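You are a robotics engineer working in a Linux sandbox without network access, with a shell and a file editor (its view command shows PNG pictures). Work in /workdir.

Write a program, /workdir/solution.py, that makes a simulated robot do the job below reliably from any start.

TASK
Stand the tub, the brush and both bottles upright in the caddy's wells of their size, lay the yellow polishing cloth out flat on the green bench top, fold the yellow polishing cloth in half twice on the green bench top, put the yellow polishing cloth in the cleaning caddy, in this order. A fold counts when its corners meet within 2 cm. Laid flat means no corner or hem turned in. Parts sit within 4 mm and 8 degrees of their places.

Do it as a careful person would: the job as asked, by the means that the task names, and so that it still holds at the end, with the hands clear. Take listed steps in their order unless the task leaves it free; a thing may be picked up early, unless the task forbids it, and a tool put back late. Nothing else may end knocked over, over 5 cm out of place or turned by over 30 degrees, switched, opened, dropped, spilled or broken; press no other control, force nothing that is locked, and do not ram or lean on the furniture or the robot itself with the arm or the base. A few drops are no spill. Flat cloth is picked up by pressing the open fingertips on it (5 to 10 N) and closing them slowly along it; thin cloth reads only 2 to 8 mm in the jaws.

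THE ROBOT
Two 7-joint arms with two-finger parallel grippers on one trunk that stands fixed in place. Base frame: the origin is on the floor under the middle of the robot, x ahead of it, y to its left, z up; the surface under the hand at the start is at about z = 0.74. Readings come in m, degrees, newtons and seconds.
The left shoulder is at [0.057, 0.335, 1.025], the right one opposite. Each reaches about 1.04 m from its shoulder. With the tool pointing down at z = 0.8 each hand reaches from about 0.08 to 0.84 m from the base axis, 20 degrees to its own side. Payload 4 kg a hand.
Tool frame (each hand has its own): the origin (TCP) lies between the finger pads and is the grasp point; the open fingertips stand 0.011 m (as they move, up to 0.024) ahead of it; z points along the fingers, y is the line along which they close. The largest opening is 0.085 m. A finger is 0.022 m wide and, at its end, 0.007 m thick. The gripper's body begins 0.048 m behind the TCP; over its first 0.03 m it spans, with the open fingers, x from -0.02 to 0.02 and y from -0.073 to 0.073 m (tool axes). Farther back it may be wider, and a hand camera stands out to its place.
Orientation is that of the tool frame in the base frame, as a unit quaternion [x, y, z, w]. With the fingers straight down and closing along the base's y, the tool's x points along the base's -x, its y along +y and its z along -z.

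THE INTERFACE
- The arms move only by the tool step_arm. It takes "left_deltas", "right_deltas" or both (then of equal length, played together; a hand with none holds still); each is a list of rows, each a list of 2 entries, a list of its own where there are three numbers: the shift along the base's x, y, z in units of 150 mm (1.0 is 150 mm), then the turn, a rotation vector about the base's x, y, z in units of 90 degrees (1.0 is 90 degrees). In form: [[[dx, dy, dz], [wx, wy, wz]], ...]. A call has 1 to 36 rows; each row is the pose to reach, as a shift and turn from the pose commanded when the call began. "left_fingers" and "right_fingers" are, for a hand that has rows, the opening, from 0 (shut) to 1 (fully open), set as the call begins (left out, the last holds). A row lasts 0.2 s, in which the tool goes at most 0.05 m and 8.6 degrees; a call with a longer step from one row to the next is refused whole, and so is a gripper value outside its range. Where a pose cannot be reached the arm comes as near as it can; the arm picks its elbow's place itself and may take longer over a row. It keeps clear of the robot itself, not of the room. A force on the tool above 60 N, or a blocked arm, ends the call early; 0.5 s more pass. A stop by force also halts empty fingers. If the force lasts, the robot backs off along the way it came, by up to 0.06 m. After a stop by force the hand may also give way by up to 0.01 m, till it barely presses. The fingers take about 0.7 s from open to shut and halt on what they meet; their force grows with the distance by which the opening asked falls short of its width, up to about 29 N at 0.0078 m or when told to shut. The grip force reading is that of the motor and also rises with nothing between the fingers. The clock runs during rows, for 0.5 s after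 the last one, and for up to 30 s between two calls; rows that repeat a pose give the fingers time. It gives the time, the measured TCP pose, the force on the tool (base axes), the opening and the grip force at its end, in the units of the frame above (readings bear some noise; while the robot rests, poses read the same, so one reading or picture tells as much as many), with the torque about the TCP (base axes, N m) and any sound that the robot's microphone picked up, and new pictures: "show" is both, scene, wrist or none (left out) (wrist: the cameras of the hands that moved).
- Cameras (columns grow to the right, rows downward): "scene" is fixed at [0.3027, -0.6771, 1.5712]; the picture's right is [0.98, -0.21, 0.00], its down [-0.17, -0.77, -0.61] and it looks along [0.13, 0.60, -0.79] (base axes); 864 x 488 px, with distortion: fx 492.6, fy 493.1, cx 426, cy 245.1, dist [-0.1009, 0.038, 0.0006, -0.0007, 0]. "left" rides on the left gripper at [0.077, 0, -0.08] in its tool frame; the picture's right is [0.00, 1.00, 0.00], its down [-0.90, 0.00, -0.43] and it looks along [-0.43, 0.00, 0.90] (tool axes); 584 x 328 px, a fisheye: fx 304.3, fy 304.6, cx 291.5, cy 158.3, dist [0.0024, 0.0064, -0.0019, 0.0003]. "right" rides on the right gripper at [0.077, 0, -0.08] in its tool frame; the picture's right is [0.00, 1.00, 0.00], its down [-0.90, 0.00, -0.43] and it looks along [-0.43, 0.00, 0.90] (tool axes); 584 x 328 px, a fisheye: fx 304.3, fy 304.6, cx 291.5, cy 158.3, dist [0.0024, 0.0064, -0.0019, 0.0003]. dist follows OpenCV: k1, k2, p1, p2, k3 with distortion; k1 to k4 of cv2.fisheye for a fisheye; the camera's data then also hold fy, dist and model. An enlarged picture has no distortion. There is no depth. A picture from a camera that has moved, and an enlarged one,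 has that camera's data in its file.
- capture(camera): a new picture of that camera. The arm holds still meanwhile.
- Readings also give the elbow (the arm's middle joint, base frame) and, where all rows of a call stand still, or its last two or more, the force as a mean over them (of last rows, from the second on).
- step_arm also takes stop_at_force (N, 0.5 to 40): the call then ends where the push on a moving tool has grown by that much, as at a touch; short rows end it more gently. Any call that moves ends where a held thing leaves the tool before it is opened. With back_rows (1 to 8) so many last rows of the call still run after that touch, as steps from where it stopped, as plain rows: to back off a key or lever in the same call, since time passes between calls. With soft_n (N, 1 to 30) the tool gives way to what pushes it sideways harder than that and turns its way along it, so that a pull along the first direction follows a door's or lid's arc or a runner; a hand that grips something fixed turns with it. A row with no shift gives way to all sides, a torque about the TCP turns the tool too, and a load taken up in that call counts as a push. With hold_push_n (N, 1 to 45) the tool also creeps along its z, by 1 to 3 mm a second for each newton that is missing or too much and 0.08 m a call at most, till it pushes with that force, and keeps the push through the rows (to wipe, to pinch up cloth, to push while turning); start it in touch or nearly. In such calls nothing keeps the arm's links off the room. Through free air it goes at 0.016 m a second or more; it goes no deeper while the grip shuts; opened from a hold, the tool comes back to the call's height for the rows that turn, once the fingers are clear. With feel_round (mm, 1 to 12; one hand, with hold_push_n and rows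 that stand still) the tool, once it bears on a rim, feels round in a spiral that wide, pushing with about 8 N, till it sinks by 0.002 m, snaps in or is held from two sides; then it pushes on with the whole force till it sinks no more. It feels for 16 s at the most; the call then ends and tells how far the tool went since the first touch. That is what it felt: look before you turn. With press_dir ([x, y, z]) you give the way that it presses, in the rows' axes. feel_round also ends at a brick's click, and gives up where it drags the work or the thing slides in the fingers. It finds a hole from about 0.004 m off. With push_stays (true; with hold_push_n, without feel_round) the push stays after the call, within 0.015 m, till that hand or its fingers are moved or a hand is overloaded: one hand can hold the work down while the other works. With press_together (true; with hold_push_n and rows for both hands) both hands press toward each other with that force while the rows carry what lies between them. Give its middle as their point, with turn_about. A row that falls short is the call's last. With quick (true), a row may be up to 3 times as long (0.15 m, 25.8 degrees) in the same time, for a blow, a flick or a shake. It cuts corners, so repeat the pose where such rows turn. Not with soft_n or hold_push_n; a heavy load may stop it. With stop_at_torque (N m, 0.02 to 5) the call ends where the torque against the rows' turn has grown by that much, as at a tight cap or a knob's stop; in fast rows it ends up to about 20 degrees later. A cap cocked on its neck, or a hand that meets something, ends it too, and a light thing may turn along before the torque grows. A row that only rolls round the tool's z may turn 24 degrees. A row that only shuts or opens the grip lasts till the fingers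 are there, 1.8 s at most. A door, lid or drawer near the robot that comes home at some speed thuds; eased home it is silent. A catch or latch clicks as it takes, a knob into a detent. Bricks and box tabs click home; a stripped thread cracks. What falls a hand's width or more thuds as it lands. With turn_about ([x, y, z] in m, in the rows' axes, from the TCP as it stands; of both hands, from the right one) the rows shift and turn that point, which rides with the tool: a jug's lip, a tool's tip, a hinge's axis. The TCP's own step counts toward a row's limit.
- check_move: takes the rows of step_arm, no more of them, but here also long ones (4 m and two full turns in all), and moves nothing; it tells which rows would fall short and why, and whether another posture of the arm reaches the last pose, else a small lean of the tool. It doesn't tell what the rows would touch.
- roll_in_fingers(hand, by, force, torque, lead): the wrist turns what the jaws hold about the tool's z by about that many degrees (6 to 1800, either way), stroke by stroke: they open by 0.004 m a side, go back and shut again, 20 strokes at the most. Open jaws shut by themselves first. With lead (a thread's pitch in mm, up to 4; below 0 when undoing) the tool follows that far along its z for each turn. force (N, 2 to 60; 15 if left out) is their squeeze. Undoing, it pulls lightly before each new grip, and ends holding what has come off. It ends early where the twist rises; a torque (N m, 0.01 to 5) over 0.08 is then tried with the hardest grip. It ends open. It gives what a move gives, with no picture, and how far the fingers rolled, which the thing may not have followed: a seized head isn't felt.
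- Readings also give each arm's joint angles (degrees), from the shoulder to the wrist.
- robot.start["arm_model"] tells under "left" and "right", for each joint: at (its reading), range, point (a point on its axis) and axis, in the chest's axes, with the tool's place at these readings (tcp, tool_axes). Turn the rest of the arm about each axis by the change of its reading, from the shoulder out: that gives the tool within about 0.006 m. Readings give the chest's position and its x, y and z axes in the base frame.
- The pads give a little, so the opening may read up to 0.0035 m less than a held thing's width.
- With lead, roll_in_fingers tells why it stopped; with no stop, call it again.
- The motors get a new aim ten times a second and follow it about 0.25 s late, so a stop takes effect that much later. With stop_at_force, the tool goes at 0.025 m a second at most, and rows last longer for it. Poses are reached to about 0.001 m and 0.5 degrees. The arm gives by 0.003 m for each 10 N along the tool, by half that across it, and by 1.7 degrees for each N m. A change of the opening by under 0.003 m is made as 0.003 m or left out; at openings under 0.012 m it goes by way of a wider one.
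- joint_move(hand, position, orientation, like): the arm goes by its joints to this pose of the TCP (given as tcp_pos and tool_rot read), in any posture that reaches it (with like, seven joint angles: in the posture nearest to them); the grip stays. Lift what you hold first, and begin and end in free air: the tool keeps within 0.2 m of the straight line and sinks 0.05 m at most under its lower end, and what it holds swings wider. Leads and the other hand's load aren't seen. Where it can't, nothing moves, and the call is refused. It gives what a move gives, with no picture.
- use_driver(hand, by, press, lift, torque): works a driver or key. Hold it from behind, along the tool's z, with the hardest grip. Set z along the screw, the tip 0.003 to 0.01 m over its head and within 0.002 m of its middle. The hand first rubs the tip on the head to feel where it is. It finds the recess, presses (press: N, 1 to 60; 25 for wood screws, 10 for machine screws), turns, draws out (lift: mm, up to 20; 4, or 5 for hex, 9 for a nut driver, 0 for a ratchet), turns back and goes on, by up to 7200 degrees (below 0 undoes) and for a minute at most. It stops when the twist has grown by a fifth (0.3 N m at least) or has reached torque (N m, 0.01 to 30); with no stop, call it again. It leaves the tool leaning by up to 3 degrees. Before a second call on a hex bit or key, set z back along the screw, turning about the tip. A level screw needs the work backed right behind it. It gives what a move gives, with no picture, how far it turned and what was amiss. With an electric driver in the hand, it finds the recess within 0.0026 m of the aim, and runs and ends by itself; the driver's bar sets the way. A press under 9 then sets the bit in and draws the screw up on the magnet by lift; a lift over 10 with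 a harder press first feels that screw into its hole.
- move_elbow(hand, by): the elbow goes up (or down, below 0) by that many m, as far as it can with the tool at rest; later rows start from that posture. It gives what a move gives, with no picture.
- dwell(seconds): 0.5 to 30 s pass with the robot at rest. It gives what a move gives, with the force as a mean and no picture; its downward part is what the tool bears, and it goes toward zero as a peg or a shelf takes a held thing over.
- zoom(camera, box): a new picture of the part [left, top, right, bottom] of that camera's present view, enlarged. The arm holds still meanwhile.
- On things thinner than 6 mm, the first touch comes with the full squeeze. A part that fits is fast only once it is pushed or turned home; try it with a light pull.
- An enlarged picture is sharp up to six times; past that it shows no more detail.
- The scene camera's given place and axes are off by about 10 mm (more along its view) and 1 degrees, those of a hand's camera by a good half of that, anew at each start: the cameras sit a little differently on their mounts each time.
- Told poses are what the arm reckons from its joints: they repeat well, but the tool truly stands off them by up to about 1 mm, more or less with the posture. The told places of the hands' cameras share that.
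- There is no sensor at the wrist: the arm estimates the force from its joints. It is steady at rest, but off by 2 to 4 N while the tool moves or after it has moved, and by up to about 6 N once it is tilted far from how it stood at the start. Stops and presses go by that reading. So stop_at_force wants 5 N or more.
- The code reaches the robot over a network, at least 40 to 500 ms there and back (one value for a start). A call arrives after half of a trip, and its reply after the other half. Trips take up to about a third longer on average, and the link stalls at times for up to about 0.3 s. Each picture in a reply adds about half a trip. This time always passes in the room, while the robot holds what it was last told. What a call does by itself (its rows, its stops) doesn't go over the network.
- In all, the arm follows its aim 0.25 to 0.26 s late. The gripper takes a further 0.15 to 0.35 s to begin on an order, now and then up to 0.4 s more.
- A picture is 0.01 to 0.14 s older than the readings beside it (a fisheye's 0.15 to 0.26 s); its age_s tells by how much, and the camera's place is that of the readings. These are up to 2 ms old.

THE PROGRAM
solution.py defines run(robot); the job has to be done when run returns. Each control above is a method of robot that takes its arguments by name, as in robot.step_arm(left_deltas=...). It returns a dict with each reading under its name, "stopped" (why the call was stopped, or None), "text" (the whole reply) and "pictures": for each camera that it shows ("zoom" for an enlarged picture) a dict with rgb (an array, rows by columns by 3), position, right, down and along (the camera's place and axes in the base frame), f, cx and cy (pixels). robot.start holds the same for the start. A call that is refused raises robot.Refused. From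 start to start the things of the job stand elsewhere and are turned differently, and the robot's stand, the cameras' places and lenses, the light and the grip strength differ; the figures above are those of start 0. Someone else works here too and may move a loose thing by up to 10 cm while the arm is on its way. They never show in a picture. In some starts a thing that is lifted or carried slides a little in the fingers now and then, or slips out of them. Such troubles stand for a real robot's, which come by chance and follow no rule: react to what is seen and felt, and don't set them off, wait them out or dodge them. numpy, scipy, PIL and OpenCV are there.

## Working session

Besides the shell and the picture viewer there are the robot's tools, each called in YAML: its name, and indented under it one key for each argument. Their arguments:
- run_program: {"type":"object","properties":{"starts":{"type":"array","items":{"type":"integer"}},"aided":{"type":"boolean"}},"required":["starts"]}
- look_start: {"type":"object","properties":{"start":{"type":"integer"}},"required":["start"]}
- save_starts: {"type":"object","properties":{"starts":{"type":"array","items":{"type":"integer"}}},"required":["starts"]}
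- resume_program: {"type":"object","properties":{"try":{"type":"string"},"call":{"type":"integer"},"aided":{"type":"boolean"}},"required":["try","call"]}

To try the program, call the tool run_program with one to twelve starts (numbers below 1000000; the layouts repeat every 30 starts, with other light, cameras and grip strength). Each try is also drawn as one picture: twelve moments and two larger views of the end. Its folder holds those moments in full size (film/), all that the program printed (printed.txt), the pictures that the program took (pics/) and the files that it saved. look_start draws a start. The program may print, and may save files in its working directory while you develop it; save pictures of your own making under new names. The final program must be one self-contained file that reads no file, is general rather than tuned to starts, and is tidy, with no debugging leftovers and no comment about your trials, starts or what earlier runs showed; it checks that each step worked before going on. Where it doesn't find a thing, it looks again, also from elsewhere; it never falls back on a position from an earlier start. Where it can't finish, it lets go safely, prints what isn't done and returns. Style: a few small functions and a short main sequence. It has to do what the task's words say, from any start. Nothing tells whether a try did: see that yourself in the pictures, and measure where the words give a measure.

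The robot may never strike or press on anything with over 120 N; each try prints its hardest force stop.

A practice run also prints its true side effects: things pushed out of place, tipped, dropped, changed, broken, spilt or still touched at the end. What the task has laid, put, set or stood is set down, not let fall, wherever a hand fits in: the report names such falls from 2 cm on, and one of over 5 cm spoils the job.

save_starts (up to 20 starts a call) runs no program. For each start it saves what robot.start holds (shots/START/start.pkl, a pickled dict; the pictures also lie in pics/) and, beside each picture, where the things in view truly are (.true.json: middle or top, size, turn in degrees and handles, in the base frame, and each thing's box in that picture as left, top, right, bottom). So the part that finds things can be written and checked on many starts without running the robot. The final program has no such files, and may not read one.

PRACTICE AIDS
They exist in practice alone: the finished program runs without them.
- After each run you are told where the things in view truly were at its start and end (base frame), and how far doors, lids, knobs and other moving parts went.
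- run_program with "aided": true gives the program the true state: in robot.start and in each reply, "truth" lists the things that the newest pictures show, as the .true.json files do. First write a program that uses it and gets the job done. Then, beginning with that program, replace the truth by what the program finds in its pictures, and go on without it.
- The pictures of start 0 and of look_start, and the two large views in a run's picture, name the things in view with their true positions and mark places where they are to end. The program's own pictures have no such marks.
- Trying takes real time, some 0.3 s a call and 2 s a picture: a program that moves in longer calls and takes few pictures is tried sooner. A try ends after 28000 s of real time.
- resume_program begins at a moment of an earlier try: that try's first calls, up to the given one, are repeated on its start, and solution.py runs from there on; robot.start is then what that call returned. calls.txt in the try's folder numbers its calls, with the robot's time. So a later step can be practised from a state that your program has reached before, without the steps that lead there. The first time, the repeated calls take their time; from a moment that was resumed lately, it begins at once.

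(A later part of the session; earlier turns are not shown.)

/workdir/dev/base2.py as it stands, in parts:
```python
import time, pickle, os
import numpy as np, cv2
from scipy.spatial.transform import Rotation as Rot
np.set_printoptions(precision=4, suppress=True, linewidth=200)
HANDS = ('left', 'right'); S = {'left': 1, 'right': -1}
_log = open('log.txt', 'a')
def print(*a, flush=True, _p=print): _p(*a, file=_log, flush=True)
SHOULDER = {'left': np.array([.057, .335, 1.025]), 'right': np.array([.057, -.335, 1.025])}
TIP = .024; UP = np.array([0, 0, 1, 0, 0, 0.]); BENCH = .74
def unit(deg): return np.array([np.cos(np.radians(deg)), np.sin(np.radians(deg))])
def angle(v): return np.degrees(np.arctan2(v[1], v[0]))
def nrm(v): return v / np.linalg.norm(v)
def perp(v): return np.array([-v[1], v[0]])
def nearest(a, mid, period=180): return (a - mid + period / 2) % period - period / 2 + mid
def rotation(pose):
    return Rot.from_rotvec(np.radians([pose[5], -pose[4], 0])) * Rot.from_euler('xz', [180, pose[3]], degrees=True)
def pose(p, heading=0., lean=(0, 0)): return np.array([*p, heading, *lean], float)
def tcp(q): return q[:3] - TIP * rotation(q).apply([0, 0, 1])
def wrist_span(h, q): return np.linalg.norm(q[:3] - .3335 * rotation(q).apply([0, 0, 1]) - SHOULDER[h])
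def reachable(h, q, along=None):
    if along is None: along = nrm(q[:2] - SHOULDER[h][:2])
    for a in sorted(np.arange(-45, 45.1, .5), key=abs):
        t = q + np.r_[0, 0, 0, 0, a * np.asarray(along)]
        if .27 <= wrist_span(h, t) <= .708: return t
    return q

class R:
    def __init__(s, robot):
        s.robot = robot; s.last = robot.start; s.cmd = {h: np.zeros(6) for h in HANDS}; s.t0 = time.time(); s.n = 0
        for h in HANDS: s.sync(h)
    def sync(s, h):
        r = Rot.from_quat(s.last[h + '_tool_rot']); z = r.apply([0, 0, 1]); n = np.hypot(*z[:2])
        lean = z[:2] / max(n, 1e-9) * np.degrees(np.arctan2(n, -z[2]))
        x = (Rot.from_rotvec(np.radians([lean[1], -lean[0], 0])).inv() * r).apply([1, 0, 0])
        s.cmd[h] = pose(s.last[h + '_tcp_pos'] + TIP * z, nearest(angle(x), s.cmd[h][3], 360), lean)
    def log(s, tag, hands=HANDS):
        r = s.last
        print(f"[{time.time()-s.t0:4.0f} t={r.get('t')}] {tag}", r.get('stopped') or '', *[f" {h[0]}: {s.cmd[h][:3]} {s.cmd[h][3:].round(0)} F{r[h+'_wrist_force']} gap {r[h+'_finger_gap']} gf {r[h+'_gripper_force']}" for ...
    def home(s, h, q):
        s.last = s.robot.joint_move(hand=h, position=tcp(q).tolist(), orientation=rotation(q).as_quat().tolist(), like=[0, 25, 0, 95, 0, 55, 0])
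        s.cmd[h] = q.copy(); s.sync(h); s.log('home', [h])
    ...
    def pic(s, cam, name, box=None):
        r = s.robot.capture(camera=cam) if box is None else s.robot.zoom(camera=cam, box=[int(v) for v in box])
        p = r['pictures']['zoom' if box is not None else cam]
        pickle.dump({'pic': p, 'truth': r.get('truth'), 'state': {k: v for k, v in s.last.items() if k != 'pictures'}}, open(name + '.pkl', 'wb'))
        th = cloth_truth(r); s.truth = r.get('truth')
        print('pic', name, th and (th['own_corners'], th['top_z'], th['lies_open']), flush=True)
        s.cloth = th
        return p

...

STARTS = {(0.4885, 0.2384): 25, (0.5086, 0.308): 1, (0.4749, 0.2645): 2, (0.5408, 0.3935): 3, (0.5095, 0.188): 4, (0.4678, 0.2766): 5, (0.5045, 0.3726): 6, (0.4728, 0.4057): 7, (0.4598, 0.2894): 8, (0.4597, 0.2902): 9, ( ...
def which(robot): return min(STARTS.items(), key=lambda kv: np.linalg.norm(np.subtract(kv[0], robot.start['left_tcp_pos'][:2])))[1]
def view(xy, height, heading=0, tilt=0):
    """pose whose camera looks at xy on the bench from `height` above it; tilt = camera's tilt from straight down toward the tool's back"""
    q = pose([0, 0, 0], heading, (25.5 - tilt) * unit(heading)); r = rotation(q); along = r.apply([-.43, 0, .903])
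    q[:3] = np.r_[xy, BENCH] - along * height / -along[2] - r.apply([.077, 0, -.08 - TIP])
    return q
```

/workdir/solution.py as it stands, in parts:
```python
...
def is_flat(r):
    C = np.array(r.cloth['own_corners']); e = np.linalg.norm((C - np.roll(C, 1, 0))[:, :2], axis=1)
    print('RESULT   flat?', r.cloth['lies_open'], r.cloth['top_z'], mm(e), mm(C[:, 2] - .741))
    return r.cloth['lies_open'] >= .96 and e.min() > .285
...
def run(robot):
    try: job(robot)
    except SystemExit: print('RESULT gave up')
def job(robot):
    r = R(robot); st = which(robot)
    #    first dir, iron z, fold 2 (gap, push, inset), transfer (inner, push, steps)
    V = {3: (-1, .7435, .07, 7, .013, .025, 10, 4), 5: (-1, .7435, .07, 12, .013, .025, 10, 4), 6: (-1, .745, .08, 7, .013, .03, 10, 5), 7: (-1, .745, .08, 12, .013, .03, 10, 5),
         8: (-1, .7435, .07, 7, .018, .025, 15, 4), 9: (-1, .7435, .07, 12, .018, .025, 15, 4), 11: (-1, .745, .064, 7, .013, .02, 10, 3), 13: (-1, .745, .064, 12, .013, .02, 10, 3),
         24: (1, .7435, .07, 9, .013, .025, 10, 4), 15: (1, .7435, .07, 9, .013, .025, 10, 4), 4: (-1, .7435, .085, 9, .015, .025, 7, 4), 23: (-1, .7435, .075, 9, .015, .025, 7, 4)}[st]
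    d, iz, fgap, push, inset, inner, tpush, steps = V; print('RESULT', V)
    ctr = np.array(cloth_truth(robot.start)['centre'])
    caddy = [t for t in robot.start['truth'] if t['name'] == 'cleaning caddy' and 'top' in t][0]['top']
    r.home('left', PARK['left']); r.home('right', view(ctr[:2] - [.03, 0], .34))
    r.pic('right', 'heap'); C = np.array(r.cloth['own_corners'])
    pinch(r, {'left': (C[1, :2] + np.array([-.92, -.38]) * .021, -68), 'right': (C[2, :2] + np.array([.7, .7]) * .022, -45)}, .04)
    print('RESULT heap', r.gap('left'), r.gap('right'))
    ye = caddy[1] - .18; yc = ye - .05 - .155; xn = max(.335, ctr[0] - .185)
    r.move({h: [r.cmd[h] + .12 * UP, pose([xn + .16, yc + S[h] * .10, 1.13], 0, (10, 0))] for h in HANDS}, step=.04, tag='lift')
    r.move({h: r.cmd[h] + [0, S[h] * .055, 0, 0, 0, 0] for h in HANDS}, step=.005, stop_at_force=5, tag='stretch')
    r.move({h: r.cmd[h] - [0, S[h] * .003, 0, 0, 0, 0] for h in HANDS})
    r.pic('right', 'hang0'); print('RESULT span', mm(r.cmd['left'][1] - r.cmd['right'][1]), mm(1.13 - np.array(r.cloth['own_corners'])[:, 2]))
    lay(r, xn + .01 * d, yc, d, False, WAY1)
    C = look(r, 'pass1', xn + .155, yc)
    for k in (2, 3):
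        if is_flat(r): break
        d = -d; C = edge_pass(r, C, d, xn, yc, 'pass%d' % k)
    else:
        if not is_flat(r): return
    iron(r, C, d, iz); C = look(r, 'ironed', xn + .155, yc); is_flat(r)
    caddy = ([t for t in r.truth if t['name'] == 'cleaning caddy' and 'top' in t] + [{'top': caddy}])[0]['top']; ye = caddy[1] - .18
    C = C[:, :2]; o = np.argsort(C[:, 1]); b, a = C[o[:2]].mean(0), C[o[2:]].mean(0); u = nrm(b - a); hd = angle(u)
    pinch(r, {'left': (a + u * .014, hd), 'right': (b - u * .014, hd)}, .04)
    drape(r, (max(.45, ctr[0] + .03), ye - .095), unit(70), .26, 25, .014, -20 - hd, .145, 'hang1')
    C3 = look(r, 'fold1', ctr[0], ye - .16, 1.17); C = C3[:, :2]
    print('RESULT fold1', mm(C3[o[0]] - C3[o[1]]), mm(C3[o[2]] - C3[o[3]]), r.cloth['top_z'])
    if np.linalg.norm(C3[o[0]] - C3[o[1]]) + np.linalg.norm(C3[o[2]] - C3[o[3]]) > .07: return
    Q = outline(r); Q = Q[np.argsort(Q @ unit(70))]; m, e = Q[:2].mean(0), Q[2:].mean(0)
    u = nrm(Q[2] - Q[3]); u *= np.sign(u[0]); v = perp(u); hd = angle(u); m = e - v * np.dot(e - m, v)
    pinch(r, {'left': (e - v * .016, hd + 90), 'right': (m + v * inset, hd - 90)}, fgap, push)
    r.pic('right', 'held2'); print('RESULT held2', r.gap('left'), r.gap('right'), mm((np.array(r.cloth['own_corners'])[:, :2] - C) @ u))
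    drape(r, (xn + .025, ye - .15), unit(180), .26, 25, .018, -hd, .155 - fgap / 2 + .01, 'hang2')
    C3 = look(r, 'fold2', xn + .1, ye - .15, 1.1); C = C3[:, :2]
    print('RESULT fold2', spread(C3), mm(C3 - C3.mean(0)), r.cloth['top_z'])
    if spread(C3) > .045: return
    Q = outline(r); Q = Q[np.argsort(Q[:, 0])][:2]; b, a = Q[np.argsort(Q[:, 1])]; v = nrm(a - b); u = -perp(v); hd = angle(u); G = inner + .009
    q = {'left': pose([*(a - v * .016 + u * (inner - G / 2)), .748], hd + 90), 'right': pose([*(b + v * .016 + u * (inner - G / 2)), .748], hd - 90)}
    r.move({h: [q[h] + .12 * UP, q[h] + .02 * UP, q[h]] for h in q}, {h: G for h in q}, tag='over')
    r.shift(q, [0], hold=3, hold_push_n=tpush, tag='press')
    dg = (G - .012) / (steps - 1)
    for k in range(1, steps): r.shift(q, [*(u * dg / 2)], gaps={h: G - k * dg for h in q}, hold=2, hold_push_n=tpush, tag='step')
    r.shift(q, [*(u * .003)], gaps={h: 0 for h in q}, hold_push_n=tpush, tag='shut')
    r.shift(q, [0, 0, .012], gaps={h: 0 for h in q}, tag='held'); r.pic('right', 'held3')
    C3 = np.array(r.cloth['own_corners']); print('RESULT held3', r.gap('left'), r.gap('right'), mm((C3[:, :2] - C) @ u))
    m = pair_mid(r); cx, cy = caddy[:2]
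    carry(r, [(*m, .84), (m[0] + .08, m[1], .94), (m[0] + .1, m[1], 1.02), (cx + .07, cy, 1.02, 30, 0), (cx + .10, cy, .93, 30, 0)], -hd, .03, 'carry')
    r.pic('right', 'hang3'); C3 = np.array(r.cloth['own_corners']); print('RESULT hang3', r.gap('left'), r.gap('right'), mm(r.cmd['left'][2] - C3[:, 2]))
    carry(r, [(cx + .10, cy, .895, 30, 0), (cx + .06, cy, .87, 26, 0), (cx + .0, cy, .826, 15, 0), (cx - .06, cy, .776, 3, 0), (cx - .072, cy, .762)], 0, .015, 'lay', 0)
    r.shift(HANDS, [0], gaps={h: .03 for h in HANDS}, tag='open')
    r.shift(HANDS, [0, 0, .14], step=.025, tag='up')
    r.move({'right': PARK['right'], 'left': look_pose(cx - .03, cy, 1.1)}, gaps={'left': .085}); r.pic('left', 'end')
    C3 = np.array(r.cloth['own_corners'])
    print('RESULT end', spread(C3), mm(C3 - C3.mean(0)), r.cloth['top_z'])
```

View /workdir/pics/v.png

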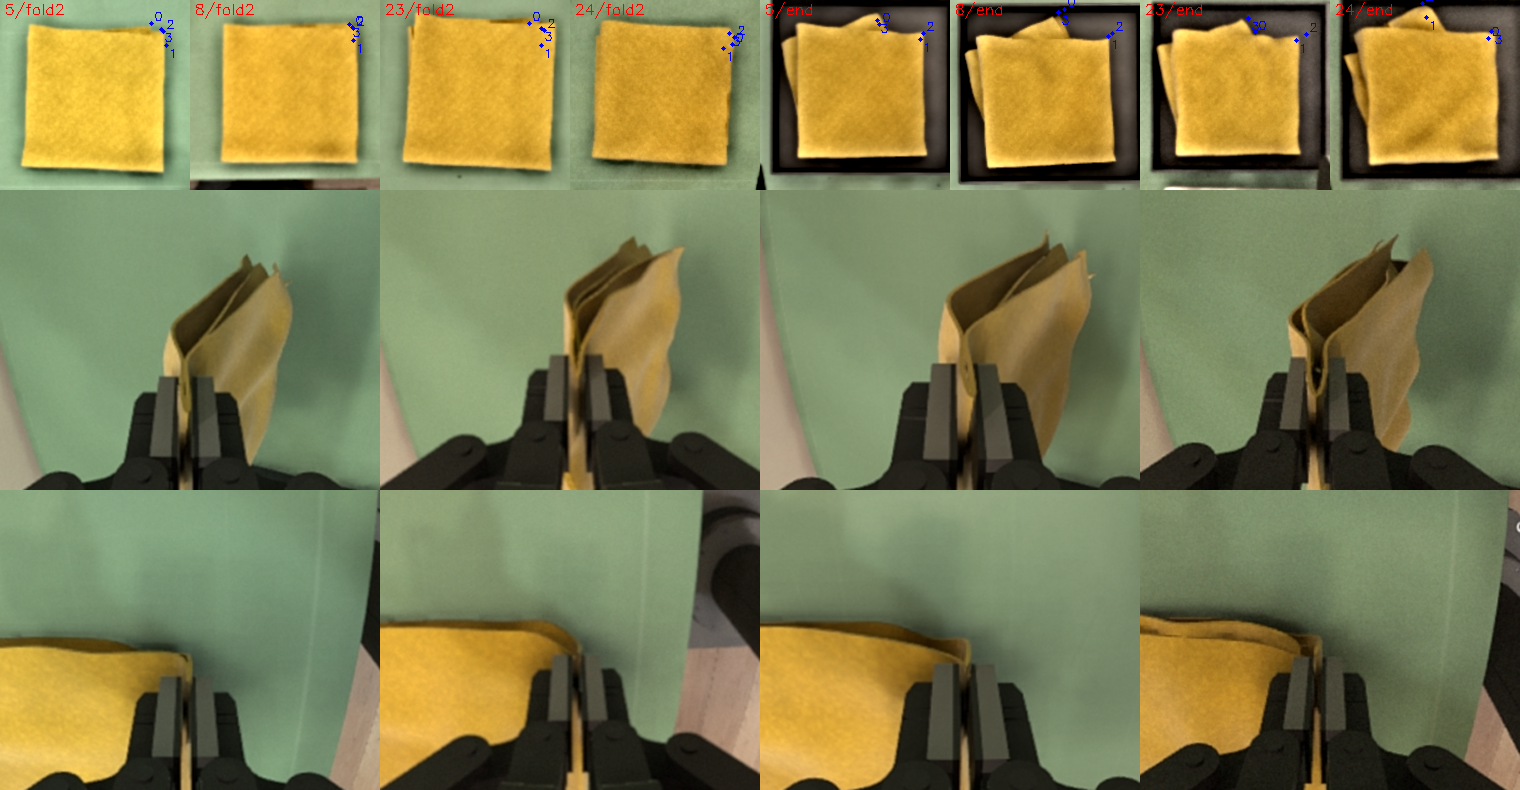

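```bash
cd /workdir && cat > dev/grips.py <<'E'
import sys,re
for f in sys.argv[2:]:
    L=[l for l in open(f) if re.search(r'\] (press|shut|held|step|lift|carry)',l)][-int(sys.argv[1]):]; print('==',f)
    for l in L:
        l=re.sub(' +',' ',l); tag=l.split('] ')[1].split()[0]; t=re.search(r't=([\d.]+)',l)[1]
        m=re.findall(r'([lr]): \[ ?([-\d.]+) ([-\d.]+) ([-\d.]+) ?\] \[([^\]]*)\] F\[([^\]]*)\] gap ([\d.]+) gf ([\d.]+)',l)
        print(t,tag,*[f'| x {a[1]} z {a[3]} Fz {a[5].split()[-1]} gap {a[6]} gf {a[7]}' for a in m])
E
python3 dev/grips.py 11 runs/015_start{5,8,23,24}/log.txt; grep -h "pic hang\|pic pass1" runs/015_start{24,15}/log.txt | cut -c1-150
```

```text
== runs/015_start5/log.txt
121.4 press | x 0.5273 z 0.7338 Fz 6.9 gap 0.0704 gf 2.4 | x 0.4877 z 0.7343 Fz 13.2 gap 0.0713 gf 4.9
124.7 shut | x 0.529 z 0.7418 Fz 12.6 gap 0.0035 gf 42.9 | x 0.4892 z 0.7427 Fz 11.4 gap 0.0035 gf 42.8
125.6 held | x 0.5265 z 0.7437 Fz -1.0 gap 0.0035 gf 42.6 | x 0.4861 z 0.7468 Fz -2.2 gap 0.0035 gf 42.5
130.7 lift | x 0.6201 z 0.911 Fz -3.1 gap 0.0035 gf 43.1 | x 0.6198 z 0.9102 Fz -2.0 gap 0.0035 gf 42.6
150.8 press | x 0.3391 z 0.7407 Fz 9.4 gap 0.0352 gf 2.0 | x 0.3322 z 0.7429 Fz 8.3 gap 0.0343 gf 0.9
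152.1 step | x 0.3426 z 0.7417 Fz 10.3 gap 0.0255 gf 1.1 | x 0.3356 z 0.7436 Fz 9.9 gap 0.0253 gf 1.4
153.3 step | x 0.3444 z 0.7427 Fz 11.2 gap 0.018 gf 1.0 | x 0.3382 z 0.7441 Fz 8.6 gap 0.0187 gf 2.9
155.3 step | x 0.3489 z 0.7425 Fz 9.7 gap 0.0121 gf 0.9 | x 0.3415 z 0.7442 Fz 11.8 gap 0.0112 gf 3.0
156.8 shut | x 0.3507 z 0.7427 Fz 11.3 gap 0.004 gf 43.0 | x 0.344 z 0.7438 Fz 8.7 gap 0.0033 gf 10.4
157.8 held | x 0.3505 z 0.7484 Fz -2.2 gap 0.0035 gf 42.6 | x 0.3445 z 0.752 Fz -1.5 gap 0.0029 gf 8.4
164.8 carry | x 0.6554 z 0.9303 Fz -2.2 gap 0.0035 gf 42.6 | x 0.6548 z 0.9299 Fz -1.7 gap 0.0029 gf 8.5
== runs/015_start8/log.txt
125.1 press | x 0.5756 z 0.7378 Fz 1.7 gap 0.0696 gf 0.0 | x 0.5364 z 0.7386 Fz 2.0 gap 0.07 gf 0.0
130.7 shut | x 0.5757 z 0.7419 Fz 7.0 gap 0.004 gf 13.1 | x 0.5384 z 0.7432 Fz 7.0 gap 0.0052 gf 6.9
131.7 held | x 0.5752 z 0.7501 Fz 0.6 gap 0.004 gf 13.3 | x 0.5365 z 0.751 Fz 1.8 gap 0.0052 gf 6.2
136.4 lift | x 0.6454 z 0.9107 Fz 0.0 gap 0.004 gf 13.0 | x 0.6435 z 0.9106 Fz 1.1 gap 0.0048 gf 6.5
155.2 press | x 0.3659 z 0.7406 Fz 11.9 gap 0.0352 gf 2.1 | x 0.3637 z 0.7424 Fz 11.6 gap 0.0348 gf 1.2
156.5 step | x 0.3706 z 0.7409 Fz 13.2 gap 0.0264 gf 2.2 | x 0.3678 z 0.7426 Fz 14.2 gap 0.0281 gf 2.2
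158.6 step | x 0.3719 z 0.7417 Fz 17.9 gap 0.0204 gf 4.1 | x 0.3686 z 0.744 Fz 20.1 gap 0.0196 gf 5.3
159.9 step | x 0.3743 z 0.7426 Fz 15.8 gap 0.012 gf 7.4 | x 0.3733 z 0.7442 Fz 14.7 gap 0.01 gf 2.6
161.2 shut | x 0.3765 z 0.7429 Fz 16.3 gap 0.0072 gf 18.0 | x 0.3762 z 0.7441 Fz 15.3 gap 0.0036 gf 14.0
162.1 held | x 0.3764 z 0.7466 Fz -0.1 gap 0.0056 gf 12.2 | x 0.375 z 0.7508 Fz 1.6 gap 0.0027 gf 9.8
168.8 carry | x 0.7 z 0.9286 Fz 1.6 gap 0.0036 gf 39.2 | x 0.7004 z 0.9304 Fz 1.5 gap 0.0027 gf 9.0
== runs/015_start23/log.txt
129.9 press | x 0.4725 z 0.7338 Fz 1.3 gap 0.0752 gf 0.1 | x 0.4334 z 0.7344 Fz 1.5 gap 0.0752 gf 0.4
135.5 shut | x 0.4742 z 0.7421 Fz 9.1 gap 0.0046 gf 9.0 | x 0.4351 z 0.743 Fz 8.4 gap 0.0038 gf 15.3
136.3 held | x 0.4722 z 0.7502 Fz -0.9 gap 0.0046 gf 8.6 | x 0.4331 z 0.7493 Fz -0.6 gap 0.0038 gf 15.9
140.9 lift | x 0.6197 z 0.9068 Fz 0.4 gap 0.0038 gf 7.8 | x 0.6209 z 0.907 Fz -1.0 gap 0.0038 gf 15.1
159.4 press | x 0.3375 z 0.7424 Fz 3.6 gap 0.0339 gf 0.2 | x 0.3317 z 0.7433 Fz 6.7 gap 0.0343 gf 0.2
160.7 step | x 0.3423 z 0.7427 Fz 4.5 gap 0.0273 gf 0.7 | x 0.3347 z 0.7444 Fz 7.7 gap 0.0262 gf 0.6
161.9 step | x 0.3461 z 0.743 Fz 5.8 gap 0.0196 gf 1.1 | x 0.3383 z 0.7444 Fz 7.3 gap 0.0196 gf 0.8
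163.7 step | x 0.3484 z 0.7433 Fz 8.1 gap 0.0105 gf 5.9 | x 0.3419 z 0.7448 Fz 7.7 gap 0.0101 gf 3.8
165.0 shut | x 0.3511 z 0.7431 Fz 6.8 gap 0.0056 gf 17.8 | x 0.344 z 0.7443 Fz 7.5 gap 0.0028 gf 10.7
165.8 held | x 0.3515 z 0.7522 Fz -0.2 gap 0.0032 gf 43.1 | x 0.3451 z 0.7542 Fz -0.5 gap 0.0028 gf 9.6
172.8 carry | x 0.6047 z 0.9307 Fz 0.9 gap 0.0032 gf 42.9 | x 0.604 z 0.9297 Fz -0.3 gap 0.0028 gf 9.4
== runs/015_start24/log.txt
144.0 press | x 0.5245 z 0.7339 Fz 3.4 gap 0.0704 gf 0.5 | x 0.4812 z 0.7368 Fz 1.1 gap 0.07 gf 0.1
149.6 shut | x 0.5253 z 0.7419 Fz 8.5 gap 0.0052 gf 4.7 | x 0.4824 z 0.7426 Fz 8.9 gap 0.0044 gf 22.2
150.4 held | x 0.5235 z 0.747 Fz -0.2 gap 0.0048 gf 4.5 | x 0.4807 z 0.7515 Fz 1.9 gap 0.0044 gf 22.5
155.0 lift | x 0.6209 z 0.9095 Fz 0.3 gap 0.0048 gf 4.5 | x 0.6197 z 0.9105 Fz 1.2 gap 0.0044 gf 22.0
174.4 press | x 0.3415 z 0.741 Fz 9.7 gap 0.0348 gf 1.1 | x 0.3344 z 0.7434 Fz 6.4 gap 0.0344 gf 0.1
175.6 step | x 0.3448 z 0.7419 Fz 9.9 gap 0.0256 gf 0.7 | x 0.3384 z 0.7437 Fz 8.3 gap 0.0268 gf 0.4
177.4 step | x 0.348 z 0.7424 Fz 9.6 gap 0.0176 gf 4.1 | x 0.3418 z 0.7443 Fz 11.7 gap 0.018 gf 5.0
179.1 step | x 0.3506 z 0.7427 Fz 10.2 gap 0.0116 gf 9.3 | x 0.3457 z 0.7443 Fz 11.6 gap 0.0104 gf 4.3
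180.4 shut | x 0.3525 z 0.743 Fz 9.9 gap 0.006 gf 16.8 | x 0.3473 z 0.7445 Fz 11.6 gap 0.0028 gf 23.0
181.1 held | x 0.3537 z 0.7473 Fz 0.0 gap 0.0052 gf 16.1 | x 0.3485 z 0.7539 Fz 1.5 gap 0.0024 gf 23.0
188.4 carry | x 0.6401 z 0.9306 Fz 1.4 gap 0.0052 gf 14.7 | x 0.6393 z 0.9309 Fz 1.2 gap 0.0024 gf 22.8
pic hang0 ([[0.483, -0.177, 0.877], [0.495, -0.171, 1.115], [0.524, -0.403, 1.11], [0.522, -0.458, 0.93]], 1.156, 0.15)
pic pass1 ([[0.433, -0.167, 0.742], [0.648, -0.154, 0.741], [0.663, -0.406, 0.744], [0.489, -0.456, 0.745]], 0.782, 0.59)
pic hang1 ([[0.276, -0.393, 0.789], [0.297, -0.376, 0.789], [0.581, -0.475, 0.785], [0.578, -0.491, 0.79]], 0.938, 0.14)
pic hang2 ([[0.611, -0.314, 0.782], [0.614, -0.307, 0.794], [0.627, -0.322, 0.788], [0.635, -0.318, 0.791]], 0.938, 0.07)
pic hang3 ([[0.635, 0.023, 0.783], [0.629, 0.09, 0.759], [0.667, 0.102, 0.746], [0.656, 0.025, 0.792]], 0.944, 0.09)
pic hang0 ([[0.509, -0.101, 0.877], [0.493, -0.125, 1.128], [0.527, -0.347, 1.102], [0.522, -0.394, 0.916]], 1.151, 0.19)
pic pass1 ([[0.453, -0.096, 0.741], [0.636, -0.12, 0.746], [0.65, -0.365, 0.741], [0.517, -0.405, 0.741]], 0.775, 0.56)
pic hang1 ([[0.368, -0.118, 0.771], [0.394, -0.113, 0.773], [0.591, -0.347, 0.774], [0.572, -0.359, 0.778]], 0.924, 0.12)
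pic hang2 ([[0.357, -0.124, 0.741], [0.365, -0.108, 0.742], [0.561, -0.336, 0.741], [0.541, -0.363, 0.742]], 0.771, 0.35)
```

```bash
cd /workdir
python3 - <<'E'
b=open('/workdir/dev/base2.py').read()
tail=b[b.index('STARTS = '):b.index('def view(')]
src='''import time, pickle, os
import numpy as np, cv2
from scipy.spatial.transform import Rotation as Rot
np.set_printoptions(precision=4, suppress=True, linewidth=200)
HANDS = ('left', 'right'); S = {'left': 1, 'right': -1}
_log = open('log.txt', 'a')
def print(*a, flush=True, _p=print): _p(*a, file=_log, flush=True)
SHOULDER = {'left': np.array([.057, .335, 1.025]), 'right': np.array([.057, -.335, 1.025])}
TIP = .024; UP = np.array([0, 0, 1, 0, 0, 0.]); BENCH = .74; DOWN = Rot.from_euler('x', np.pi)
def unit(deg): return np.array([np.cos(np.radians(deg)), np.sin(np.radians(deg))])
def angle(v): return np.degrees(np.arctan2(v[1], v[0]))
def nrm(v): return v / np.linalg.norm(v)
def perp(v): return np.array([-v[1], v[0]])
def nearest(a, mid, period=180): return (a - mid + period / 2) % period - period / 2 + mid
def rotation(q): return Rot.from_euler('ZXY', [q[3], q[5], -q[4]], degrees=True) * DOWN
def pose(p, heading=0., pitch=0., roll=0.): return np.array([*p, heading, pitch, roll], float)
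def leaned(q, lean): return q + [0, 0, 0, 0, np.dot(lean, unit(q[3])), np.dot(lean, unit(q[3] + 90))]
def tcp(q): return q[:3] - TIP * rotation(q).apply([0, 0, 1])
def wrist_span(h, q): return np.linalg.norm(q[:3] - .3335 * rotation(q).apply([0, 0, 1]) - SHOULDER[h])
def reachable(h, q, level=False):
    along = unit(q[3]) if level else nrm(q[:2] - SHOULDER[h][:2])
    for a in sorted(np.arange(-45, 45.1, .5), key=abs):
        t = leaned(q, a * along)
        if .27 <= wrist_span(h, t) <= .708: return t
    return q
def short(gap): return .013 * (gap / .085) ** 2.6
def mm(v): return (np.asarray(v) * 1000).round().astype(int).tolist()

class R:
    def __init__(s, robot):
        s.robot = robot; s.last = robot.start; s.cmd = {h: np.zeros(6) for h in HANDS}; s.t0 = time.time(); s.n = 0
        for h in HANDS: s.sync(h)
    def sync(s, h):
        r = Rot.from_quat(s.last[h + '_tool_rot']); hd, roll, pitch = (r * DOWN).as_euler('ZXY', degrees=True)
        s.cmd[h] = pose(s.last[h + '_tcp_pos'] + TIP * r.apply([0, 0, 1]), nearest(hd, s.cmd[h][3], 360), -pitch, roll)
    def log(s, tag, hands=HANDS):
        r = s.last
        print(f"[{time.time()-s.t0:4.0f} t={r.get('t')}] {tag}", r.get('stopped') or '', *[f" {h[0]}: {s.cmd[h][:3]} {s.cmd[h][3:].round(0)} F{r[h+'_wrist_force']} gap {r[h+'_finger_gap']} gf {r[h+'_gripper_force']} q{np.round(r[h+'_joint angles']).astype(int).tolist()}" for h in hands], flush=True)
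    def home(s, h, q):
        s.last = s.robot.joint_move(hand=h, position=tcp(q).tolist(), orientation=rotation(q).as_quat().tolist(), like=[-15, 35, -40, 90, 25, 70, 0])
        s.cmd[h] = q.copy(); s.sync(h); s.log('home', [h])
    def move(s, ways, gaps=None, step=.045, hold=0, tag='', **kw):
        ways = {h: np.vstack([s.cmd[h], w]) for h, w in ways.items()}
        rows = {h: [] for h in ways}
        for k in range(len(next(iter(ways.values()))) - 1):
            n = max(max(np.linalg.norm(w[k+1, :3] - w[k, :3]) / step, np.linalg.norm(w[k+1, 3:] - w[k, 3:]) / 5.5, 1) for w in ways.values())
            for h, w in ways.items(): rows[h] += [reachable(h, q) if np.any(w[k] != w[k+1]) else q for q in np.linspace(w[k], w[k+1], int(np.ceil(n)) + 1)[1:]]
        for h in rows: rows[h] += [rows[h][-1]] * hold
        for a in range(0, len(next(iter(rows.values()))), 36):
            args = dict(kw); goal = {}
            for h, p in rows.items():
                q0 = s.cmd[h]; p = p[a:a + 36]; goal[h] = p[-1]
                args[h + '_deltas'] = [[((tcp(q) - tcp(q0)) / .15).tolist(), ((rotation(q) * rotation(q0).inv()).as_rotvec() / (np.pi / 2)).tolist()] for q in p]
                if gaps and h in gaps: args[h + '_fingers'] = float(np.clip(gaps[h] / .085, 0, 1))
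            s.last = s.robot.step_arm(**args)
            extra = [l for l in s.last['text'].split('\\n') if not l.startswith(('left_', 'right_', 'chest', 't:', 'left joints', 'right joints', 'stops so far')) or 'reach' in l]
            if extra: print('   TEXT', extra)
            for h in rows:
                s.cmd[h] = goal[h]; s.sync(h)
                if not (s.last['stopped'] or 'hold_push_n' in kw) and np.linalg.norm(s.cmd[h][:3] - goal[h][:3]) > .012: print('SHORT', tag, h, mm(goal[h][:3]), mm(s.cmd[h][:3] - goal[h][:3]))
            if s.last['stopped']: break
        s.log(tag, list(rows))
        return s.last
    def shift(s, hands, d, **kw):
        d = np.r_[d, np.zeros(6 - len(d))]
        return s.move({h: s.cmd[h] + d for h in hands}, **kw)
    def gap(s, h): return s.last[h + '_finger_gap']
    def grips(s): return ' '.join(f"{s.gap(h)*1000:.1f}/{s.last[h + '_gripper_force']:.0f}" for h in HANDS)
    def pic(s, cam, name, box=None):
        r = s.robot.capture(camera=cam) if box is None else s.robot.zoom(camera=cam, box=[int(v) for v in box])
        p = r['pictures']['zoom' if box is not None else cam]
        pickle.dump({'pic': p, 'truth': r.get('truth'), 'state': {k: v for k, v in s.last.items() if k != 'pictures'}}, open(name + '.pkl', 'wb'))
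        th = cloth_truth(r); s.truth = r.get('truth')
        print('pic', name, th and (th['own_corners'], th['top_z'], th['lies_open']), flush=True)
        s.cloth = th or s.cloth
        return np.array(s.cloth['own_corners'])

def cloth_truth(rep):
    for th in rep.get('truth') or []:
        if 'own_corners' in th: return th
PARK = {'left': pose([.45, .30, 1.0]), 'right': pose([.45, -.45, 1.0])}
def view(xy, height, heading=0, tilt=0):
    q = pose([0, 0, 0], heading, 25.5 - tilt); r = rotation(q); along = r.apply([-.43, 0, .903])
    q[:3] = np.r_[xy, BENCH] - along * height / -along[2] - r.apply([.077, 0, -.08 - TIP])
    return q
def press(r, gaps, push, shift=(0,), tag='shut', hold=0):
    r.shift(HANDS, shift, gaps=gaps if gaps is None else {h: gaps for h in HANDS}, hold=hold, hold_push_n=push, press_dir=[0, 0, -1], tag=tag)
def land(r, spots, gap, push, thick=.0045):
    """spots: hand -> (xy, heading[, pitch])"""
    q = {h: reachable(h, pose([*s[0], BENCH + thick - short(gap)], *s[1:]), True) for h, s in spots.items()}
    for p in q.values(): p[2] += .011 * abs(np.sin(np.radians(p[4])))
    r.move({h: [q[h] + .14 * UP, q[h] + .02 * UP, q[h]] for h in q}, {h: gap for h in q}, tag='over')
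    press(r, None, push, tag='press', hold=3)
def pinch(r, spots, gap=.04, push=7, thick=.0045):
    land(r, spots, gap, push, thick); press(r, 0, push)
    r.shift(HANDS, [0, 0, .012], gaps={h: 0 for h in HANDS}, tag='held')
def carry(r, way, turn=0, step=.035, tag='', slack=.002, pitch=None, **kw):
    """way: (x, y, z, lean_x, lean_y) of the middle between the hands; the pair turns by `turn` degrees on the way to the second point"""
    m = pair_mid(r); ways = {}
    way = [np.r_[w, np.zeros(5 - len(w)), turn * (k > 0)] for k, w in enumerate(way)]
    if turn: way[1:2] = np.linspace(way[0], way[1], int(abs(turn) // 12) + 2)[1:]
    for h in HANDS:
        o = r.cmd[h][:2] - m; d = np.linalg.norm(o) - slack / 2
        ways[h] = [leaned(pose([*(w[:2] + d * unit(angle(o) + w[5])), w[2]], r.cmd[h][3] + w[5], (pitch or {}).get(h, 0)), w[3:5]) for w in way]
    return r.move(ways, step=step, tag=tag, **kw)
def pair_angle(r): return angle(r.cmd['left'][:2] - r.cmd['right'][:2])
def pair_mid(r): return (r.cmd['left'][:2] + r.cmd['right'][:2]) / 2

'''
open('/workdir/dev/base3.py','w').write(src+tail)
E
cat > dev/e13.py <<'E'
def look(r, name, xy, height=.47):
    r.shift(HANDS, [0, 0, max(.01, .93 - min(r.cmd[h][2] for h in HANDS))], gaps={'right': .085}, tag='clear')
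    r.home('left', PARK['left']); r.home('right', view(np.subtract(xy, [.03, 0]), height))
    return r.pic('right', name)
def drag(r, end, d, L, travel, lean0, lean1, zrel, step, pitch=None):
    """cloth hangs L under the fingertips; lean > 0: fingers trail"""
    way = [(0, L + .05), (0, L + .012), (.3, L - .012), (.5, .8 * L), (.8, .25 * L + zrel / 2), (.94, zrel + .008), (1, zrel)]
    carry(r, [(*(end - d * travel * (1 - f)), BENCH + h, *(-d * np.interp(f, [.3, .9], [lean0, lean1]))) for f, h in way], 0, step, 'lay', 0, pitch)
def lay(r, xn, yc, d, L):
    xe = xn + .155 + d * .143; T = abs(xe - np.clip(xe - d * .40, .22, .74))
    drag(r, np.array([xe, yc]), np.array([d, 0]), L, T, 30 * (d < 0), 0, .022, .04)
    q = {h: reachable(h, pose([*r.cmd[h][:2], .7455], r.cmd[h][3]), True) for h in HANDS}
    for h in HANDS: q[h][0] -= d * .004
    r.move(q, step=.01, tag='down')
    r.shift(HANDS, [0], gaps={h: .04 for h in HANDS}, tag='open')
def edge_pass(r, C, d, xn, yc, name):
    o = np.argsort(d * C[:, 0])[2:]; a, b = C[o[np.argsort(-C[o, 1])], :2]
    if np.linalg.norm(a - b) < .23: raise SystemExit
    v = nrm(a - b); u = d * perp(v)
    pinch(r, {'left': (a - v * .014 + u * .013, nearest(angle(v), -90)), 'right': (b + v * .014 + u * .013, nearest(angle(v), 90))}, .04)
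    carry(r, [(*pair_mid(r), .85), (xn + .155, yc, 1.1)], 90 - pair_angle(r), .04, 'lift')
    C = r.pic('right', 'hang_' + name); print('RESULT hang', r.grips(), mm(1.1 - C[:, 2]))
    lay(r, xn, yc, d, .28)
    r.move({h: reachable(h, r.cmd[h] + [d * .045, 0, 0, 0, 0, 0], True) for h in HANDS}, step=.01, tag='sweep')
    return look(r, name, (xn + .155, yc))
def iron(r, C, d, z):
    o = np.argsort(d * C[:, 0])[:2]; c = C[:, :2].mean(0); ways = {}
    for h, p in zip(HANDS, C[o[np.argsort(-C[o, 1])], :2]):
        u = nrm(p - c); hd = nearest(angle(u) + 90, 0)
        ways[h] = [pose([*(p + u * k), zz], hd) for k, zz in [(-.06, .87), (-.06, .77), (-.055, z), (.025, z)]]
        for q in ways[h]: q[2] += .011 * abs(np.sin(np.radians(reachable(h, q)[4])))
    r.move({h: ways[h][:3] for h in HANDS}, {h: .0 for h in HANDS}, tag='iron0')
    r.move({h: ways[h][3] for h in HANDS}, step=.012, tag='iron1')
def release(r, gap=.03):
    r.shift(HANDS, [0], gaps={h: gap for h in HANDS}, tag='open')
    r.move({h: [r.cmd[h] - np.r_[rotation(r.cmd[h]).apply([0, 0, .07]), 0, 0, 0]] for h in HANDS}, step=.02, tag='out')
def drape(r, end, d, travel, lean0, lean1, zrel, turn, L, name):
    m = pair_mid(r); s0 = np.array(end) - d * travel
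    carry(r, [(*m, BENCH + L + .03), (*m, BENCH + L + .05), (*s0, BENCH + L + .05, *(-d * lean0))], turn, .025, 'lift')
    C = r.pic('right', name); print('RESULT', name, r.grips(), mm(r.cmd['left'][2] - C[:, 2])); r.pic('right', name + 'z', [231, 170, 351, 290])
    drag(r, np.array(end), d, L, travel, lean0, lean1, zrel, .02)
    release(r, .025)
def is_flat(r):
    C = np.array(r.cloth['own_corners']); e = np.linalg.norm((C - np.roll(C, 1, 0))[:, :2], axis=1)
    print('RESULT   flat?', r.cloth['lies_open'], r.cloth['top_z'], mm(e), mm(C[:, 2] - .741))
    return r.cloth['lies_open'] >= .96 and e.min() > .28
def spread(C3): return mm(max(np.linalg.norm(a - b) for a in C3 for b in C3))
def outline(r): return np.array(r.cloth['corners'])[:, :2]
def side(r, d):
    """ends (left first) of the outline's side that faces d"""
    Q = outline(r); Q = Q[np.argsort(Q @ d)][2:]; return Q[np.argsort(-Q[:, 1])]
def offsets(C, d): C = C - C.mean(0); return mm(-C[:, :2] @ d), mm(C[:, :2] @ perp(d)), mm(C[:, 2])
def run(robot):
    try: job(robot)
    except SystemExit: print('RESULT gave up')
def job(robot):
    r = R(robot); st = which(robot)
    #    fold 2 (gap, second gap, final gap, end lean), transfer (spine, inner)
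    V = {3: (.07, 0, .0045, 45, 2, .04), 5: (.085, 0, 0, 45, 1, .03), 6: (.085, .065, 0, 45, 1, .04), 7: (.085, .065, 0, 45, 2, .05),
         8: (.07, 0, .0045, 45, 1, .035), 9: (.085, 0, .0045, 45, 2, .045), 11: (.085, .065, 0, 45, 1, .03), 13: (.07, .07, 0, 45, 1, .04),
         24: (.085, 0, .0045, 45, 1, .035), 15: (.07, .07, 0, 30, 2, .04), 4: (.07, 0, .0045, 30, 1, .045), 23: (.085, .06, .0045, 45, 2, .06)}[st]
    fgap, gap2, final, lean1, spine, inner = V; print('RESULT', V); d = 1
    ctr = np.array(cloth_truth(robot.start)['centre'])
    caddy = [t for t in robot.start['truth'] if t['name'] == 'cleaning caddy' and 'top' in t][0]['top']
    r.home('left', PARK['left']); r.home('right', view(ctr[:2] - [.03, 0], .34))
    C = r.pic('right', 'heap')
    pinch(r, {'left': (C[1, :2] + np.array([-.92, -.38]) * .018, -68), 'right': (C[2, :2] + np.array([.7, .7]) * .022, -45)}, .04)
    ye = caddy[1] - .18; yc = ye - .05 - .155; xn = max(.335, ctr[0] - .185)
    r.move({h: [r.cmd[h] + .12 * UP, pose([xn + .1, yc + S[h] * .10, 1.09], 0, 10)] for h in HANDS}, step=.04, tag='lift')
    r.move({h: r.cmd[h] + [0, S[h] * .055, 0, 0, 0, 0] for h in HANDS}, step=.005, stop_at_force=5, tag='stretch')
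    r.move({h: r.cmd[h] - [0, S[h] * .003, 0, 0, 0, 0] for h in HANDS})
    C = r.pic('right', 'hang0'); print('RESULT span', r.grips(), mm(r.cmd['left'][1] - r.cmd['right'][1]), mm(1.09 - C[:, 2]))
    lay(r, xn + .01 * d, yc, d, .25)
    C = look(r, 'pass1', (xn + .155, yc))
    for k in (2, 3):
        if is_flat(r): break
        d = -d; C = edge_pass(r, C, d, xn, yc, 'pass%d' % k)
    else:
        if not is_flat(r): return
    iron(r, C, d, .7435); C = look(r, 'ironed', (xn + .155, yc)); is_flat(r)
    caddy = ([t for t in r.truth if t['name'] == 'cleaning caddy' and 'top' in t] + [{'top': caddy}])[0]['top']; ye = caddy[1] - .18
    o = np.argsort(C[:, 1]); a, b = side(r, unit(90)).mean(0), side(r, unit(-90)).mean(0); u = nrm(b - a); hd = angle(u)
    if np.linalg.norm((C - np.roll(C, 1, 0))[:, :2], axis=1).min() > .303: b, a = C[o[:2], :2].mean(0), C[o[2:], :2].mean(0)
    pinch(r, {'left': (a + u * .014, hd), 'right': (b - u * .014, hd)}, .04)
    drape(r, (max(.45, ctr[0] + .02), ye - .11), unit(70), .26, 20, 0, .014, -20 - hd, .14, 'hang1')
    C3 = look(r, 'fold1', (ctr[0], ye - .18), .42); C = C3[:, :2]
    print('RESULT fold1', *offsets(C3[o[:2]] * 2, unit(70)), *offsets(C3[o[2:]] * 2, unit(70)), r.cloth['top_z'])
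    if np.linalg.norm(C3[o[0]] - C3[o[1]]) + np.linalg.norm(C3[o[2]] - C3[o[3]]) > .07: return
    Q = side(r, unit(70)); e = Q.mean(0); m = side(r, unit(-110)).mean(0)
    u = nrm(Q[0] - Q[1]); u *= np.sign(u[0]); v = perp(u); hd = angle(u); m = e - v * np.dot(e - m, v)
    land(r, {'left': (e - v * .016, hd + 90), 'right': (m + v * .015, hd - 90)}, fgap, 8, .005)
    if gap2:
        press(r, .025, 8, tag='step'); r.shift(HANDS, [0, 0, .008], tag='step')
        r.shift(HANDS, [0, 0, -short(gap2) * .7], gaps={h: gap2 for h in HANDS}, hold=2, tag='step'); r.pic('right', 'ridge')
        press(r, None, 8, tag='press', hold=5)
    press(r, final, 8); r.shift(HANDS, [0, 0, .012], tag='held')
    C3 = r.pic('right', 'held2z', [231, 170, 351, 290]); print('RESULT held2', r.grips(), mm((C3[:, :2] - C) @ u))
    D = unit(135); L = .16 - (fgap + max(gap2 - .025, 0)) / 2; end = np.array([max(.49, ctr[0] - .03), ye - .21])
    drape(r, end, D, L + .09, 40, lean1, .02, 45 - pair_angle(r), L, 'hang2')
    C3 = look(r, 'fold2', end - D * .05, .33); C = C3[:, :2]
    print('RESULT fold2', spread(C3), *offsets(C3, D), r.cloth['top_z'])
    if spread(C3) > .05: return
    F = D if spine == 2 else unit(45); a, b = side(r, F); v = nrm(a - b); u = perp(v) * -np.sign(perp(v) @ F); hd = angle(v); G = inner + .009
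    pitch = None if spine == 2 else {'left': 10, 'right': -15}
    land(r, {'left': (a - v * .018 + u * (inner - G / 2), hd - 180 * (spine == 1), (pitch or {}).get('left', 0)), 'right': (b + v * .018 + u * (inner - G / 2), hd - 180, (pitch or {}).get('right', 0))}, G, 10, .007)
    steps = int(round((G - .012) / .008)); dg = (G - .012) / steps
    for k in range(steps): press(r, G - (k + 1) * dg, 10, u * dg / 2, 'step', 2)
    press(r, .004, 10, u * .003); r.shift(HANDS, [0, 0, .012], tag='held')
    C3 = r.pic('right', 'held3z', [231, 170, 351, 290]); print('RESULT held3', r.grips(), mm((C3[:, :2] - C) @ u))
    m = pair_mid(r); c = np.array(caddy[:2]); E = unit(180 if spine == 2 else 0); L = .16 - inner; lean0 = 30 if spine == 2 else -10
    end = c + E * (.0775 - inner + .008); T = L + .06
    carry(r, [(*m, .9), (*m, 1.02), (*(end - E * T), 1.02, *(-E * lean0))], 90 - pair_angle(r), .03, 'carry', pitch=pitch)
    C3 = r.pic('right', 'hang3'); print('RESULT hang3', r.grips(), mm(r.cmd['left'][2] - C3[:, 2]))
    drag(r, end, E, L + .004, T, lean0, 0, .018, .015, pitch)
    release(r, .025)
    r.shift(HANDS, [0, 0, .13]); r.home('right', PARK['right']); r.move({'left': view(c - [.02, 0], .33)}, gaps={'left': .085}); C3 = r.pic('left', 'end')
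    print('RESULT end', spread(C3), *offsets(C3, unit(180 if spine == 2 else 90)), r.cloth['top_z'])
E
cat > dev/mock.py <<'E'
# kinematic stand-in for the robot: checks row limits and crashes of an experiment, nothing else
import sys,os,pickle,json,glob,numpy as np
from scipy.spatial.transform import Rotation as Rot
class Refused(Exception): pass
class Mock:
    Refused=Refused
    def __init__(s,run):
        st=int(run.split('start')[-1]); s.run=run; s.start=pickle.load(open(f'/workdir/shots/{st%30}/start.pkl','rb')); s.r={k:v for k,v in s.start.items() if k!='pictures'}
        t=json.load(open(glob.glob(f'/workdir/shots/{st%30}/pics/*scene*.true.json')[0])); s.start['truth']=t if isinstance(t,list) else t['things']; s.r['text']=''; s.r['stopped']=None; s.t=0
    def joint_move(s,hand,position,orientation,like=None):
        s.r[hand+'_tcp_pos']=np.array(position); s.r[hand+'_tool_rot']=np.array(orientation); return dict(s.r)
    def step_arm(s,**k):
        for h in('left','right'):
            if h+'_deltas' not in k: continue
            d=np.array(k[h+'_deltas']); assert 1<=len(d)<=36
            P=np.vstack([[0,0,0],d[:,0]*.15]); Q=Rot.from_rotvec(np.vstack([[0,0,0],d[:,1]*np.pi/2]))
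            a=np.linalg.norm(np.diff(P,axis=0),axis=1).max(); b=np.degrees((Q[1:]*Q[:-1].inv()).magnitude()).max()
            if a>.05 or b>8.6: raise Refused(f'{h} {a} {b}')
            s.r[h+'_tcp_pos']=s.r[h+'_tcp_pos']+P[-1]; s.r[h+'_tool_rot']=(Q[-1]*Rot.from_quat(s.r[h+'_tool_rot'])).as_quat(); n=len(d)
        s.t+=n*.2+.5; s.r['t']=round(s.t,1); return dict(s.r)
E
cat dev/base3.py dev/e13.py > solution.py; mkdir -p /tmp/m && cd /tmp/m && rm -f log.txt && python3 - <<'E'
import sys,pickle,os,numpy as np
sys.path[:0]=['/workdir','/workdir/dev']
import solution as s, mock
for st in (5,8,23,24):
    run=f'/workdir/runs/015_start{st}'
    def pic(r,cam,name,box=None):
        n={'hang_pass2':'hang0','held2z':'held2','held3z':'held3','hang1z':'hang1','hang2z':'hang2','ridge':'held2','hang_pass3':'hang0'}.get(name,name)
        d=pickle.load(open(f'{run}/{n}.pkl','rb')); r.truth=d['truth']; r.cloth=s.cloth_truth(d)
        if name=='fold2':
            Q=np.array(r.cloth['corners']); c=Q.mean(0); r.cloth['corners']=s.Rot.from_euler('z',-45,degrees=True).apply(Q-c)+c+[.1,-.04,0]
        return np.array(r.cloth['own_corners'])
    s.R.pic=pic; s.run(mock.Mock(run))
E
grep -c . log.txt; grep "SHORT" log.txt | head; tail -n 32 log.txt | grep -v RESULT | sed 's/ \+/ /g; s/F\[[^]]*\] gap [0-9.]* gf [0-9.]* q\[[^]]*\]//g' | cut -c1-130
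```

```text
436
 TEXT ['']
[ 0 t=68.1] open l: [ 0.3821 -0.1486 0.754 ] [-20. -0. 0.]  r: [ 0.6479 -0.2454 0.754 ] [-20. -0. 0.] 
 TEXT ['']
[ 0 t=69.4] out l: [ 0.3821 -0.1486 0.824 ] [-20. -0. 0.]  r: [ 0.6479 -0.2454 0.824 ] [-20. -0. 0.] 
 TEXT ['']
[ 0 t=70.5] clear l: [ 0.3821 -0.1486 0.93 ] [-20. -0. 0.]  r: [ 0.6479 -0.2454 0.93 ] [-20. -0. 0.] 
[ 0 t=70.5] home l: [0.45 0.3 1. ] [ 0. -0. -0.] 
[ 0 t=70.5] home r: [ 0.44 -0.267 1.033] [ 0. 25. 0.] 
 TEXT ['']
[ 0 t=76.0] over l: [ 0.5241 -0.1791 0.732 ] [70. -0. 0.]  r: [ 0.4822 -0.2958 0.732 ] [-110. -0. -0.] 
 TEXT ['']
[ 0 t=77.3] press l: [ 0.5241 -0.1791 0.732 ] [70. -0. 0.]  r: [ 0.4822 -0.2958 0.732 ] [-110. -0. -0.] 
 TEXT ['']
[ 0 t=78.0] shut l: [ 0.5241 -0.1791 0.732 ] [70. -0. 0.]  r: [ 0.4822 -0.2958 0.732 ] [-110. -0. -0.] 
 TEXT ['']
[ 0 t=78.7] held l: [ 0.5241 -0.1791 0.744 ] [70. -0. 0.]  r: [ 0.4822 -0.2958 0.744 ] [-110. -0. -0.] 
 TEXT ['']
[ 0 t=83.6] lift l: [ 0.6799 -0.4006 0.9075] [ 45. -1. -52.]  r: [ 0.5936 -0.4869 0.9075] [-135. 0. 40.] 
 TEXT ['']
[ 0 t=88.1] lay l: [ 0.5331 -0.2539 0.76 ] [ 45. 0. -45.]  r: [ 0.4469 -0.3401 0.76 ] [-135. 0. 45.] 
 TEXT ['']
[ 0 t=88.8] open l: [ 0.5331 -0.2539 0.76 ] [ 45. 0. -45.]  r: [ 0.4469 -0.3401 0.76 ] [-135. 0. 45.] 
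 TEXT ['']
[ 0 t=90.1] out l: [ 0.4981 -0.2189 0.8095] [ 45. 0. -45.]  r: [ 0.4119 -0.3051 0.8095] [-135. 0. 45.] 
 TEXT ['']
[ 0 t=91.2] clear l: [ 0.4981 -0.2189 0.93 ] [ 45. 0. -45.]  r: [ 0.4119 -0.3051 0.93 ] [-135. 0. 45.] 
[ 0 t=91.2] home l: [0.45 0.3 1. ] [ 0. -0. -0.] 
[ 0 t=91.2] home r: [ 0.4704 -0.3324 0.943 ] [ 0. 25. 0.] 
```

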